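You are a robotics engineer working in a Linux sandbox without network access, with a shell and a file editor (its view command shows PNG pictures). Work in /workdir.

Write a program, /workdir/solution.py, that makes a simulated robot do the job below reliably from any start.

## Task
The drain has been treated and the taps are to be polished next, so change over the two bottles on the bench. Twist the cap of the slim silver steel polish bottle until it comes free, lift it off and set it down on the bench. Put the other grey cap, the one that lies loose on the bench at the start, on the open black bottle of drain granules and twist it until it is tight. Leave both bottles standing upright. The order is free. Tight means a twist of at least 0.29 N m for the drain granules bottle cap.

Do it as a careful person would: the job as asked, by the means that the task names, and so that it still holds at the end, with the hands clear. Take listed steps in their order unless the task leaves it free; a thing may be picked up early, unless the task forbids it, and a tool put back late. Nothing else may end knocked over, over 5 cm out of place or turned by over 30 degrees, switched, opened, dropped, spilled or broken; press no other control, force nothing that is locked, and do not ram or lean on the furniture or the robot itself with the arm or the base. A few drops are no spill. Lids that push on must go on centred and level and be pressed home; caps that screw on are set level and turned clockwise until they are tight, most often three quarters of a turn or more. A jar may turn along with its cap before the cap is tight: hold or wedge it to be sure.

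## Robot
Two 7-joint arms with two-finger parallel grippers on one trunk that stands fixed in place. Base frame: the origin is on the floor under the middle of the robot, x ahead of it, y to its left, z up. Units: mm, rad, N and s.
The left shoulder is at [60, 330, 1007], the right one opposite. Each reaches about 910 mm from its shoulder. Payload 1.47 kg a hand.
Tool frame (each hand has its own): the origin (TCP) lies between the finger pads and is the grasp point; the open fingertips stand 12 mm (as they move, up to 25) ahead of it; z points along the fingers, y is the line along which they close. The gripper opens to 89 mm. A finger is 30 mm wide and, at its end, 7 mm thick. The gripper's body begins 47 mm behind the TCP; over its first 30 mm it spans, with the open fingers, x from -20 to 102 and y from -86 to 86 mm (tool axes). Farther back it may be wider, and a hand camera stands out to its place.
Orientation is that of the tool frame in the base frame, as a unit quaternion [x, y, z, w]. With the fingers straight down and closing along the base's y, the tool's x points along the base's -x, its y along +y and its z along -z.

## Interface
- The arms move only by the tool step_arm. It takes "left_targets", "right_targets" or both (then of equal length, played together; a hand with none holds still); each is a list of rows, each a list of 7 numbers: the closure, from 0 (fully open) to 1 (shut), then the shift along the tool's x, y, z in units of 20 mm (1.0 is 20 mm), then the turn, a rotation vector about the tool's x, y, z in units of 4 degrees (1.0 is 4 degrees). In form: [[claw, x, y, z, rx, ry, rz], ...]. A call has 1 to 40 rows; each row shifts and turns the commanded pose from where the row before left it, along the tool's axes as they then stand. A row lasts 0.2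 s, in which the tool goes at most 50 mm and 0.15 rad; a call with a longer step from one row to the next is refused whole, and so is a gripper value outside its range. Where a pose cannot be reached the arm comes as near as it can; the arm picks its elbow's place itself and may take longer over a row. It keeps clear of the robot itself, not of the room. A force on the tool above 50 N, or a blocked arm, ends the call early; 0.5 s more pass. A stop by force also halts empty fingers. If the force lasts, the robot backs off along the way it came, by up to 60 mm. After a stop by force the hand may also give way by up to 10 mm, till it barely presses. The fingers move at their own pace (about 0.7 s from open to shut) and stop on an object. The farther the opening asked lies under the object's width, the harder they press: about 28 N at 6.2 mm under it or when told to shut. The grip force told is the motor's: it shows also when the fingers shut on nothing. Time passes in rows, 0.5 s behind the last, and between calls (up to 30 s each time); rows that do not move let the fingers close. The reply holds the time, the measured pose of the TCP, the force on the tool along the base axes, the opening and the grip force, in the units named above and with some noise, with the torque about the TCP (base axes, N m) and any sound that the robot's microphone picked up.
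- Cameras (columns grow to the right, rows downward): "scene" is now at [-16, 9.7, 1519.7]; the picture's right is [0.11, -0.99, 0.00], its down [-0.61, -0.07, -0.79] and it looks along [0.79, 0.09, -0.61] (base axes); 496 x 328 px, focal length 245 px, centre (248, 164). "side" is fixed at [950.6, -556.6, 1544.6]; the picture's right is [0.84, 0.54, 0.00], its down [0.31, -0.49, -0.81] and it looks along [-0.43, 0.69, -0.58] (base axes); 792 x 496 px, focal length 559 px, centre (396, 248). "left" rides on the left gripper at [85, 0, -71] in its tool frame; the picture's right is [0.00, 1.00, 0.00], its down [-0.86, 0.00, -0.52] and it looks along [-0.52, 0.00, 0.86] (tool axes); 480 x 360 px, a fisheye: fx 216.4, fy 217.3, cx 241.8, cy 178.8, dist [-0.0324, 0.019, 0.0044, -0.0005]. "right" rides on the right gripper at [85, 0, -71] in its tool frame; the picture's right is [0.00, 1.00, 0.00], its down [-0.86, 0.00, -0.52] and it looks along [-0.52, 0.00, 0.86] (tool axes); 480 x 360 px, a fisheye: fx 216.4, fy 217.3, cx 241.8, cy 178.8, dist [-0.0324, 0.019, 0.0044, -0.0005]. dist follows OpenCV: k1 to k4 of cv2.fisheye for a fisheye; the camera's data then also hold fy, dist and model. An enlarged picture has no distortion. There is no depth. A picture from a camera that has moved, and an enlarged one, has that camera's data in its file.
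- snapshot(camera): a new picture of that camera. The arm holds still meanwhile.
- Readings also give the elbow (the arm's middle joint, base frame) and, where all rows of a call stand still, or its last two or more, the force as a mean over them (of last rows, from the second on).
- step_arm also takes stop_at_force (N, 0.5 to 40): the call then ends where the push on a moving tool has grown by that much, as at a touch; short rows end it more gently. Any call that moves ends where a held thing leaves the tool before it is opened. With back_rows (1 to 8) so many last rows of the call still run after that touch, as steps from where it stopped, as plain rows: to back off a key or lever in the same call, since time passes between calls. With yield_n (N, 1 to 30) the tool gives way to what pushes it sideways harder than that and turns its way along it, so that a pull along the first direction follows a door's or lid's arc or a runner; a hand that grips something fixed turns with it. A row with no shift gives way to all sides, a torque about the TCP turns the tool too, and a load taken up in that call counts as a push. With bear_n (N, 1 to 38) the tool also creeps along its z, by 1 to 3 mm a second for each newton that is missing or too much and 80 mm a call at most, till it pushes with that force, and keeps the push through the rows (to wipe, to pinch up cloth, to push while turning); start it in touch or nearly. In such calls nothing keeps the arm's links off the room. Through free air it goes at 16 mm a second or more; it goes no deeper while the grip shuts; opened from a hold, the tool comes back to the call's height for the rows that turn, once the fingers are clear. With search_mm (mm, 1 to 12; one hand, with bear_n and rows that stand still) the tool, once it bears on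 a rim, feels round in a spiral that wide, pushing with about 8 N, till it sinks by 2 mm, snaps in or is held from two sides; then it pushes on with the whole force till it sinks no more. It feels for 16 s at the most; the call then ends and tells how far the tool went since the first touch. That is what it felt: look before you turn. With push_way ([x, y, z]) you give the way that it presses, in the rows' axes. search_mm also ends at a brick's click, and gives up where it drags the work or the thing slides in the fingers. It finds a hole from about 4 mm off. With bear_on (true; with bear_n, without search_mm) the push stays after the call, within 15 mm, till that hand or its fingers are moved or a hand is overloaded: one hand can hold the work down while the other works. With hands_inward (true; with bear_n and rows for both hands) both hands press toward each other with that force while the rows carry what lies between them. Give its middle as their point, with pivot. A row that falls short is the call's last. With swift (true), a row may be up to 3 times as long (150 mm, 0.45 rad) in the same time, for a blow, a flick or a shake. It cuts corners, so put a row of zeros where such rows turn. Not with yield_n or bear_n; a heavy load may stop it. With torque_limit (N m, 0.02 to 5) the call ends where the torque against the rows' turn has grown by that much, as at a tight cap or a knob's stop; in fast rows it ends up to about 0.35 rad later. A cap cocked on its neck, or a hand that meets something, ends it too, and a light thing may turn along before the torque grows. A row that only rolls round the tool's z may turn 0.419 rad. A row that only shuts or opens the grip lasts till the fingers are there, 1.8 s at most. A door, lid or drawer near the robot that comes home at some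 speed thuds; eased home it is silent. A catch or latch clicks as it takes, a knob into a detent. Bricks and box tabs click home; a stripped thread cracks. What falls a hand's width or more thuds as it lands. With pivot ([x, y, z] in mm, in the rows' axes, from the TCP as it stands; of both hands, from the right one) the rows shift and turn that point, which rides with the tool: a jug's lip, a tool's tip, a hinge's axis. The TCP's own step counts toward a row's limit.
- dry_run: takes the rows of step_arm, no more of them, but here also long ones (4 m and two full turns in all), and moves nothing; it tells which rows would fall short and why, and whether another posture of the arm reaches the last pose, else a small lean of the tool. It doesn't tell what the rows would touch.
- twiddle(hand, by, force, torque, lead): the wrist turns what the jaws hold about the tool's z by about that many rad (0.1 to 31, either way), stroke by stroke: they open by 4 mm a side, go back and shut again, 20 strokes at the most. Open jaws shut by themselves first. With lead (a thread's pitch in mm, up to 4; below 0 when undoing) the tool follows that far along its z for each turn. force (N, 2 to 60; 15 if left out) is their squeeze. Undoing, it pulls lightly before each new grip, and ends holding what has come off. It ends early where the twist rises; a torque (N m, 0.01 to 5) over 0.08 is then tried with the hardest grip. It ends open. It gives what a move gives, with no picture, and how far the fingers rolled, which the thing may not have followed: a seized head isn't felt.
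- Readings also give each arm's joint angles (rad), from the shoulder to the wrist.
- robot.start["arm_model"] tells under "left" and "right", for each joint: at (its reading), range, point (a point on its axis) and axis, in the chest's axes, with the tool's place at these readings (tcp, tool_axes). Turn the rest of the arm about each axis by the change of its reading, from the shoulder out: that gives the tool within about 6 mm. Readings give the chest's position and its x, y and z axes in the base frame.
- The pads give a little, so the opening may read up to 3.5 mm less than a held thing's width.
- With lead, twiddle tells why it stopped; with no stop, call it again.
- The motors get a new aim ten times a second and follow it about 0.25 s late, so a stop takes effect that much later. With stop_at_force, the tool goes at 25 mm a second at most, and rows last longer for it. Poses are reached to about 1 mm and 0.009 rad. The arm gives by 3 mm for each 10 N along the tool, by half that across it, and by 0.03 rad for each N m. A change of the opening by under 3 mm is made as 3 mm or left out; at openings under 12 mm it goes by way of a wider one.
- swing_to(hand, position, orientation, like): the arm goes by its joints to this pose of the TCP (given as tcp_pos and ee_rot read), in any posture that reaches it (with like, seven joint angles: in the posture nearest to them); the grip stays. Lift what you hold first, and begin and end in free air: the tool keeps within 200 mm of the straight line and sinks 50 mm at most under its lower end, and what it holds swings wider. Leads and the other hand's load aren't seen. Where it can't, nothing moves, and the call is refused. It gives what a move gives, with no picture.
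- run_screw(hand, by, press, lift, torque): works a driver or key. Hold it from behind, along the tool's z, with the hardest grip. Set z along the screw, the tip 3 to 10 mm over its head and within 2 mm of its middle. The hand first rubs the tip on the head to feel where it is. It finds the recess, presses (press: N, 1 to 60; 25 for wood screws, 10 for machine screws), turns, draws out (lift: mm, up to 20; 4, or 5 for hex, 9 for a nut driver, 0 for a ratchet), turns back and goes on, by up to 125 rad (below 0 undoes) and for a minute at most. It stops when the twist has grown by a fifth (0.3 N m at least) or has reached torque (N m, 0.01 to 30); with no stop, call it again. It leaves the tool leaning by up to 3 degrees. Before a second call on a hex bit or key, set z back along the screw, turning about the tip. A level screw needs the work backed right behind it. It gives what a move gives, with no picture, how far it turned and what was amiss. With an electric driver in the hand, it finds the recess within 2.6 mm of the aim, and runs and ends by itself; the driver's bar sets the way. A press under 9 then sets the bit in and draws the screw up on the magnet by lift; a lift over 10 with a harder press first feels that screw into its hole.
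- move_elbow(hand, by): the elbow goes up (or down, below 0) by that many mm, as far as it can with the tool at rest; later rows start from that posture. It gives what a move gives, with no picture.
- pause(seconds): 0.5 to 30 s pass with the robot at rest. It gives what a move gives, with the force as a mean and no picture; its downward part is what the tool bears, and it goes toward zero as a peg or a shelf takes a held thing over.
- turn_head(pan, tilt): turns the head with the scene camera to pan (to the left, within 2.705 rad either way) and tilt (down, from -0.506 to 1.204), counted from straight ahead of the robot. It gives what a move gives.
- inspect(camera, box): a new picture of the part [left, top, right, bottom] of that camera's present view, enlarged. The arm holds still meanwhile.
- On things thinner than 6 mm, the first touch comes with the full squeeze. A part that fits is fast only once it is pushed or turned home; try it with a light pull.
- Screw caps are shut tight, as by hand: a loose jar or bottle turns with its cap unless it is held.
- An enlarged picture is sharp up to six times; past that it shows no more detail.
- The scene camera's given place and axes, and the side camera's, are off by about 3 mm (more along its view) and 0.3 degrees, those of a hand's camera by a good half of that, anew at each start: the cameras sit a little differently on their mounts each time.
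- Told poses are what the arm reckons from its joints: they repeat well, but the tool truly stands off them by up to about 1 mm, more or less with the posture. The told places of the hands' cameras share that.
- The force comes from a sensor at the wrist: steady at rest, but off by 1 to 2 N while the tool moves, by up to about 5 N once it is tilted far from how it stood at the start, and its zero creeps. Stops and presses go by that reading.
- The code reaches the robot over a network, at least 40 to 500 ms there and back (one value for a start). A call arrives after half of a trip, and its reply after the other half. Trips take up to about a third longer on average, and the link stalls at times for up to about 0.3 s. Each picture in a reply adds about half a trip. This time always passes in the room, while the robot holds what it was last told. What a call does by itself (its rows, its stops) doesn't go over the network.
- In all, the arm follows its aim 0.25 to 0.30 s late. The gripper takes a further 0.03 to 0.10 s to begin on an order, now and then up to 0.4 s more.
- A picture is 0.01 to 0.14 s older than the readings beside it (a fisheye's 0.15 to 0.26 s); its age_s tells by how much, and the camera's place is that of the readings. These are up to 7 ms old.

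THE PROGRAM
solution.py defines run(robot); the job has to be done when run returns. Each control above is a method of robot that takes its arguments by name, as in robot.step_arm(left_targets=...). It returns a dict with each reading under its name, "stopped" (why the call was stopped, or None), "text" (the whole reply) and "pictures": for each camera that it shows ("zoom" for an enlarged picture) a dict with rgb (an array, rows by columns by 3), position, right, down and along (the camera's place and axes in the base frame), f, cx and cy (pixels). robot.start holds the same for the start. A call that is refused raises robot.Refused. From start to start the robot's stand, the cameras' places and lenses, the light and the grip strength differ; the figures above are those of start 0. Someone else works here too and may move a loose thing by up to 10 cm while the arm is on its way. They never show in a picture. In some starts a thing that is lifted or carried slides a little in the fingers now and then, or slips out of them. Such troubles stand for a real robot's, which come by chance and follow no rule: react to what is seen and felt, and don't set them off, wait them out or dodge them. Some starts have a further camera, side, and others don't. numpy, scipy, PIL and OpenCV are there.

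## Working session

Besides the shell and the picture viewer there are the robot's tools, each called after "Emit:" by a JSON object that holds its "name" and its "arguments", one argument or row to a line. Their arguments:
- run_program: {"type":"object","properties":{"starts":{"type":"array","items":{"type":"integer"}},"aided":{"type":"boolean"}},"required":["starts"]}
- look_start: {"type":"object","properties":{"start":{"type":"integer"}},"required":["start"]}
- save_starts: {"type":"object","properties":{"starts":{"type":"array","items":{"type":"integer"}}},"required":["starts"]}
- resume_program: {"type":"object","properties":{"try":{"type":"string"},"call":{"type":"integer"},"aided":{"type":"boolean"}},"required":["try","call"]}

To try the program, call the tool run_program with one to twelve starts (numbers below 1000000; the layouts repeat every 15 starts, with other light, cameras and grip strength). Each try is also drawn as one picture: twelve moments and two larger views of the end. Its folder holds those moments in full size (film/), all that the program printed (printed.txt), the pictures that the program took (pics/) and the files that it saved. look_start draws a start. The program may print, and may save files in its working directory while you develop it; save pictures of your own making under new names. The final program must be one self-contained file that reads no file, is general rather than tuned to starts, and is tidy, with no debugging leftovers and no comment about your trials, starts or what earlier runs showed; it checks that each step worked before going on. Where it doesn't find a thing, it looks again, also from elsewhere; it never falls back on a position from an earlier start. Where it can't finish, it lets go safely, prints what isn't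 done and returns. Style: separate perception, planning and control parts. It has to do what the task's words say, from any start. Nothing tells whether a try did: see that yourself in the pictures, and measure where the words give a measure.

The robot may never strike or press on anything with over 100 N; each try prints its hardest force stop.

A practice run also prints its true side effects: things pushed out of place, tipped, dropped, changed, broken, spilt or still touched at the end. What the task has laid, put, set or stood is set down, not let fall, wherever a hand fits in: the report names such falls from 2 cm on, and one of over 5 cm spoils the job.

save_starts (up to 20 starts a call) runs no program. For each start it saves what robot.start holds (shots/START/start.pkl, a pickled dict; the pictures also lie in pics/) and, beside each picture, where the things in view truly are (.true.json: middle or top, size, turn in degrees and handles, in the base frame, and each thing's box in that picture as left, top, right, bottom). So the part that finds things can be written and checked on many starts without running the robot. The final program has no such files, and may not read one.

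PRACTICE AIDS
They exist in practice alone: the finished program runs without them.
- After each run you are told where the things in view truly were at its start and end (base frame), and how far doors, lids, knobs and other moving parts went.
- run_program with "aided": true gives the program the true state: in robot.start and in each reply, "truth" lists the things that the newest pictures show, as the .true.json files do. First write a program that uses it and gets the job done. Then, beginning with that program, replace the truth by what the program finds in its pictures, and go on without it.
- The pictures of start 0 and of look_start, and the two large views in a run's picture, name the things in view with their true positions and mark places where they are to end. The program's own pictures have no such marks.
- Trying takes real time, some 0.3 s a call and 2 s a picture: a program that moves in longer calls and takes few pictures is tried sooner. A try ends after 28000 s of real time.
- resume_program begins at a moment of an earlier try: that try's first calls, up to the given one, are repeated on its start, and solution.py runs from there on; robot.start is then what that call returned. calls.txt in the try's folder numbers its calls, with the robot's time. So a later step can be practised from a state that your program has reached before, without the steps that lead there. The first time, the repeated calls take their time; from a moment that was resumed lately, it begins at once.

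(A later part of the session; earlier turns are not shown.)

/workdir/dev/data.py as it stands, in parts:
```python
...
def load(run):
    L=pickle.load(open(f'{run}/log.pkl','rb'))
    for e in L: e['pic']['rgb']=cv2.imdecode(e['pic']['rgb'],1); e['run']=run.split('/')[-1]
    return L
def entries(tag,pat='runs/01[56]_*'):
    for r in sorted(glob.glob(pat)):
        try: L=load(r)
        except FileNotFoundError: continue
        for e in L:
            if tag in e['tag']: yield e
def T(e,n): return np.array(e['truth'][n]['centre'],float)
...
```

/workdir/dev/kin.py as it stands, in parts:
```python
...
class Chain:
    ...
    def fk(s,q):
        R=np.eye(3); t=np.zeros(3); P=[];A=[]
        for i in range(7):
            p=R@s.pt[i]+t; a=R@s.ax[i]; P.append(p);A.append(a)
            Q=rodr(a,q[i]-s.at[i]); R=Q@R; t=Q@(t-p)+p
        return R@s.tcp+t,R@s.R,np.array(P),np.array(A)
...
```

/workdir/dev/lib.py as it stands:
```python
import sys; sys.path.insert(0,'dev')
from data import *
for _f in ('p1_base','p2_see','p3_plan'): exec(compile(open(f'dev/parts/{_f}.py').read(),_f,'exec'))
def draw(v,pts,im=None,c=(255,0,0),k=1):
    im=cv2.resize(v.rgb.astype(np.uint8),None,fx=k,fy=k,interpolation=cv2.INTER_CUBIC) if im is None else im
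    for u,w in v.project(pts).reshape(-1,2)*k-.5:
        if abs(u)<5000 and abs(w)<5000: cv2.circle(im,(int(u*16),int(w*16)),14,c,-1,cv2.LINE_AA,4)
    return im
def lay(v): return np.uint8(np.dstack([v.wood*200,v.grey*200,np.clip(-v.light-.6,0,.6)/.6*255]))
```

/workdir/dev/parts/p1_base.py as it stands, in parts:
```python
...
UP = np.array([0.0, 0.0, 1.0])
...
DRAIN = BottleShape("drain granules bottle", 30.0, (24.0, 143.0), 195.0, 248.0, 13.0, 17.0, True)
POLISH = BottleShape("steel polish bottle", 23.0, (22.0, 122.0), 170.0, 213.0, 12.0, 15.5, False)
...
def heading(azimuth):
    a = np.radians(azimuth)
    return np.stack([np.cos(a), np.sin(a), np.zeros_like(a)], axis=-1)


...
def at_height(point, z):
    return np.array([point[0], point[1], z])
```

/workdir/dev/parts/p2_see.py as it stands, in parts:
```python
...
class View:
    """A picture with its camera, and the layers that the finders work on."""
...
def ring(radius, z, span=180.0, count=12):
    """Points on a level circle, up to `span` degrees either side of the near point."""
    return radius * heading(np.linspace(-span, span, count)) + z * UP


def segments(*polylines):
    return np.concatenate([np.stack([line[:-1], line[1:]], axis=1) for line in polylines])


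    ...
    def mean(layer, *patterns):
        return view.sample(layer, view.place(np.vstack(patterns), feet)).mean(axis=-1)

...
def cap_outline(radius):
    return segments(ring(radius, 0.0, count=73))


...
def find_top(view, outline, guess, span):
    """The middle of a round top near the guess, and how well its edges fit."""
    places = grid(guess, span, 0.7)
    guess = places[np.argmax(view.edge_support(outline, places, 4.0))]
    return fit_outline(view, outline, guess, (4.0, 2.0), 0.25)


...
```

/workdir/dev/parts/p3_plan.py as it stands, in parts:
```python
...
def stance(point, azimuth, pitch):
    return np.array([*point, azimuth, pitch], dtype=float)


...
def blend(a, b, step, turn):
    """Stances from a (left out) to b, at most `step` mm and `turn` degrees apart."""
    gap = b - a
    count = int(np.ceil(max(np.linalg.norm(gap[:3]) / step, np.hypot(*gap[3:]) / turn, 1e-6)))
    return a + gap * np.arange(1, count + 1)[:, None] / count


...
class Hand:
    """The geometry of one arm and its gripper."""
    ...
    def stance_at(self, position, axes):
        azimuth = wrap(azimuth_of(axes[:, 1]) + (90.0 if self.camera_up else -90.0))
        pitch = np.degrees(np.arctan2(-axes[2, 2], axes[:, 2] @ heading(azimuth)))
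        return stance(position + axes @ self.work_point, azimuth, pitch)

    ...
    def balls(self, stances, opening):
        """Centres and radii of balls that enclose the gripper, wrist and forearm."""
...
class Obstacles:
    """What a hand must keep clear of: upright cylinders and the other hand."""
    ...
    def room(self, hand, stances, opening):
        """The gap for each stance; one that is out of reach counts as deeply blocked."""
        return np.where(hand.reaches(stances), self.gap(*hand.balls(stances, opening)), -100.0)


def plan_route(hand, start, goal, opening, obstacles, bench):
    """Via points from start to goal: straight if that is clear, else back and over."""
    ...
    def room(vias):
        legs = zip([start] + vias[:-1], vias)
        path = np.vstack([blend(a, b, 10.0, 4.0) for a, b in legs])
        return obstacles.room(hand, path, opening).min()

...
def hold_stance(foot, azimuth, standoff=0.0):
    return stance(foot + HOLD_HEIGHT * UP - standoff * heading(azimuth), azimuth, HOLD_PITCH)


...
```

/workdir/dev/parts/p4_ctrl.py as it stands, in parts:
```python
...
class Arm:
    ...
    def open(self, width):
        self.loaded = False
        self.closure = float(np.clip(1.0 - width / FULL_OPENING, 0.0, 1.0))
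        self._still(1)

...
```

View /workdir/pics/m.png

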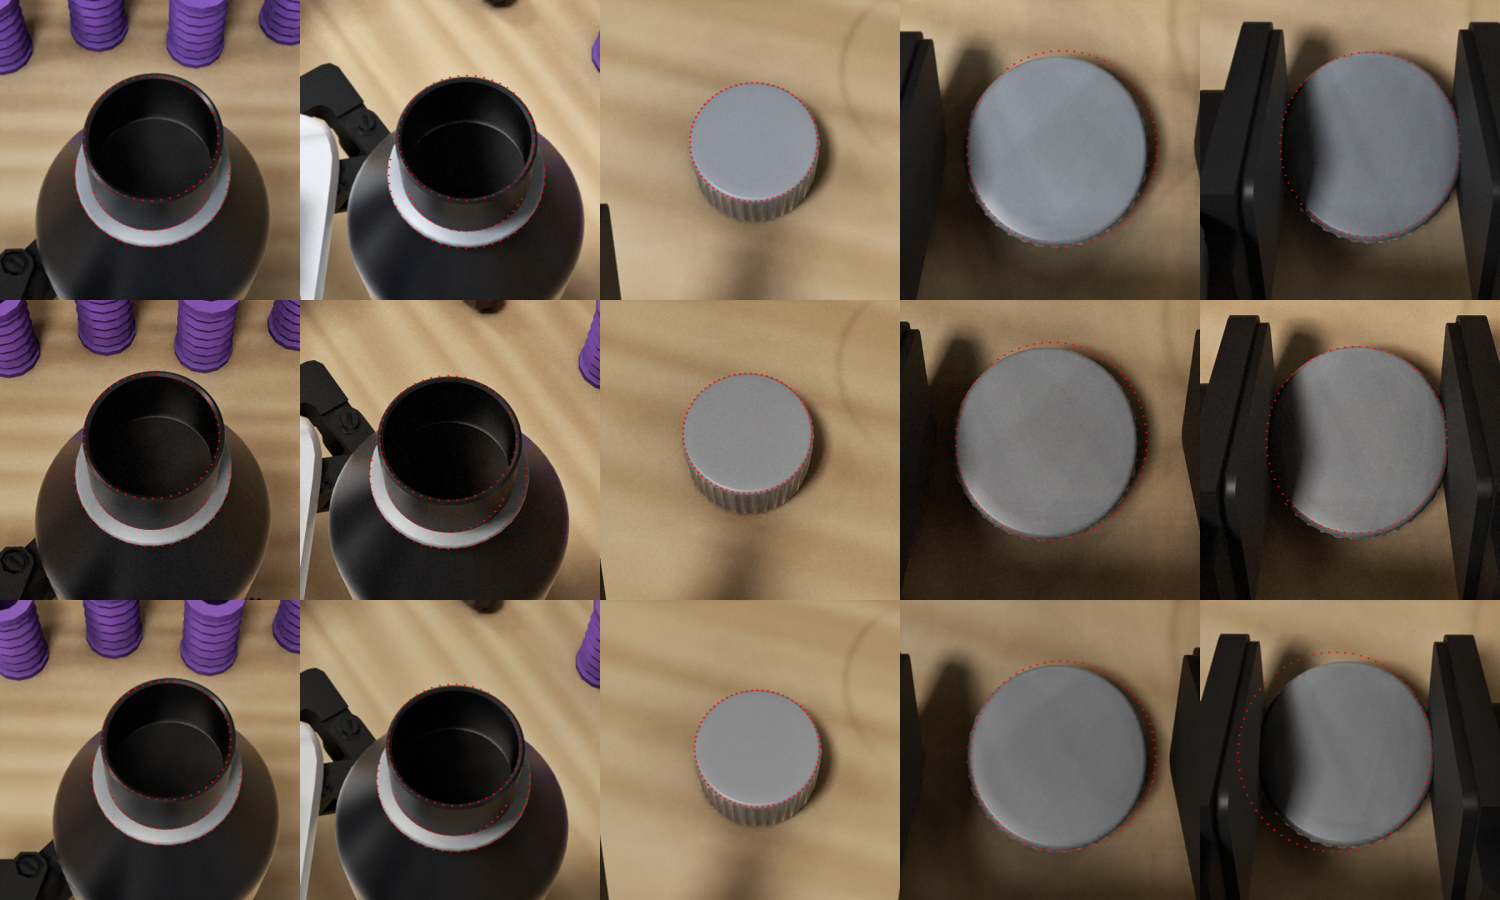

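```bash
cd /workdir && cat > dev/t8.py <<'E'
exec(open('dev/lib.py').read())
from kin import Chain
np.set_printoptions(precision=1)
rh=Hand('right',np.array([60,-330,1007.]),True,np.array([-9.9,0,17.9])); lh=Hand('left',np.array([60,330,1007.]),False,np.array([0,0,6.]))
F=np.array([740,-20,860.]); Pf=np.array([740,200,860.])
lb=lh.balls(hold_stance(F,-40),57); O=Obstacles([(DRAIN,F),(POLISH,Pf)],balls=lb); OB=Obstacles(balls=lb)
st=stance(Pf+238*UP-60*heading(20),20,35); K=np.array([720,-170,869.]); g=stance(K+60*UP-55*heading(13.6),13.6,35)
rt=plan_route(rh,st,g,50,O,860); print(np.array(rt))
p=np.vstack([blend(a,b,25,5) for a,b in zip([st]+rt[:-1],rt)]); print(OB.room(rh,np.vstack([st,p[:8]]),50))
print('strokes',OB.room(rh,np.array([stance(F+244*UP,a,35) for a in range(-30,60,8)]),50))
print('looks',OB.room(rh,np.array([stance(F+270*UP-48*heading(a),a,35) for a in (-6,-2,54)]),50))
S=pickle.load(open('shots/2/start.pkl','rb'))
for h,H in(('left',lh),('right',rh)):
    c=Chain(S['arm_model'][h],np.array(S['chest position'])); print(c.rng.T)
    q=c.at.copy(); out=[]
    for j in np.arange(c.rng[3,0],1.3,0.15):
        q[3]=j; p,R,Pp,A=c.fk(q); s=H.stance_at(p,R)
        z=R[:,2]; w=Pp[5]+A[5]*((p-Pp[5])@A[5]); out.append((round(j,2),round(np.linalg.norm(w-H.shoulder))))
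    print(out)
# radii
for r0,rc,dp in((13,16.6,19.5),(12.8,16.6,19.5),(13,16.6,20),(13,16.8,20),(13,17,20),(13,16.6,19),(13,16.4,19.5)):
    o=segments(ring(r0,0.0,count=49),ring(rc,-dp,100,33),ring(r0,-dp,70,21)); res=[]
    for e in entries('neck'):
        t=at_height(T(e,D),1108); f,m=find_top(View(e['pic']),o,t,3); res.append([*(f-t),m*100])
    print(r0,rc,dp,np.mean(res,0))
for tag in('cap_zoom0','between','gripped'):
    o=cap_outline(16.15); res=[]
    for e in entries(tag):
        t=T(e,C)+9*UP; f,m=find_top(View(e['pic']),o,t+[3,-2,2],6); res.append([*(f-t),m*100])
    print(tag,np.array(res).T)
E
python dev/t8.py
```

```text
[[ 683.6  179.5 1098.    20.    35. ]
 [ 683.6  179.5 1098.    20.    35. ]
 [ 666.5 -182.9 1098.    13.6   35. ]
 [ 666.5 -182.9  929.    13.6   35. ]
 [ 666.5 -182.9  929.    13.6   35. ]]
[17.4 17.4 17.4 18.3 24.6 35.4 33.1 30.7 32.8]
strokes [62.4 65.2 67.2 64.9 63.  61.7 61.  59.6 58.4 57.7 57.5 57.8]
looks [66.5 66.9 90.6]
[[-3.1 -2.  -3.1 -0.1 -3.1 -1.7 -3.1]
 [ 3.1  2.1  3.1  3.2  3.1  3.1  3.1]]
[(np.float64(-0.05), 632), (np.float64(0.1), 641), (np.float64(0.25), 647), (np.float64(0.4), 649), (np.float64(0.55), 647), (np.float64(0.7), 642), (np.float64(0.85), 633), (np.float64(1.0), 620), (np.float64(1.15), 604), (np.float64(1.3), 585)]
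[[-3.1 -2.  -3.1 -0.1 -3.1 -1.7 -3.1]
 [ 3.1  2.1  3.1  3.2  3.1  3.1  3.1]]
[(np.float64(-0.05), 632), (np.float64(0.1), 641), (np.float64(0.25), 647), (np.float64(0.4), 649), (np.float64(0.55), 647), (np.float64(0.7), 642), (np.float64(0.85), 633), (np.float64(1.0), 620), (np.float64(1.15), 604), (np.float64(1.3), 585)]
13 16.6 19.5 [ -0.6   0.1   0.6 111.4]
12.8 16.6 19.5 [ -0.9  -0.2   1.6 108.5]
13 16.6 20 [ -0.5   0.2   0.1 112.5]
13 16.8 20 [ -0.2   0.3  -0.5 109.7]
13 17 20 [  0.3   0.3  -1.8 105.7]
13 16.6 19 [ -0.8  -0.1   1.  109.9]
13 16.4 19.5 [ -1.2  -0.1   2.3 112.6]
cap_zoom0 [[-2.3 -1.  -1.7 -2.3 -1.4 -2.  -2.3 -2.2 -4. ]
 [-0.6  1.2 -0.1  0.7  0.2 -0.6 -0.4 -0.7  0. ]
 [ 2.5  2.3  3.1  6.7  1.7  2.3  2.9  5.  -1.3]
 [75.1 77.8 74.1 75.3 76.2 76.4 75.5 74.1 74. ]]
between [[-0.5  0.8  0.  -0.8  0.4 -0.2 -0.4 -0.3 -1.5]
 [-0.7  1.3 -0.2  1.3  0.6  0.1  0.1 -1.1 -2.6]
 [-0.3  0.   0.5  3.8 -1.4 -0.8  0.8  3.2  2.2]
 [92.3 92.8 90.  94.  87.7 89.4 94.5 91.5 56.8]]
gripped [[-0.4  1.3  0.5 -1.   0.1 -0.1 -0.3  0.1 -0.2]
 [ 0.1  1.7  0.2  1.6  0.3  0.1  0.3 -0.6 -1. ]
 [-0.5 -0.9  0.1  3.2 -1.1 -0.9 -0.3  1.9 -3.6]
 [71.5 72.6 72.6 75.9 67.9 69.6 73.6 72.1 69.3]]
```

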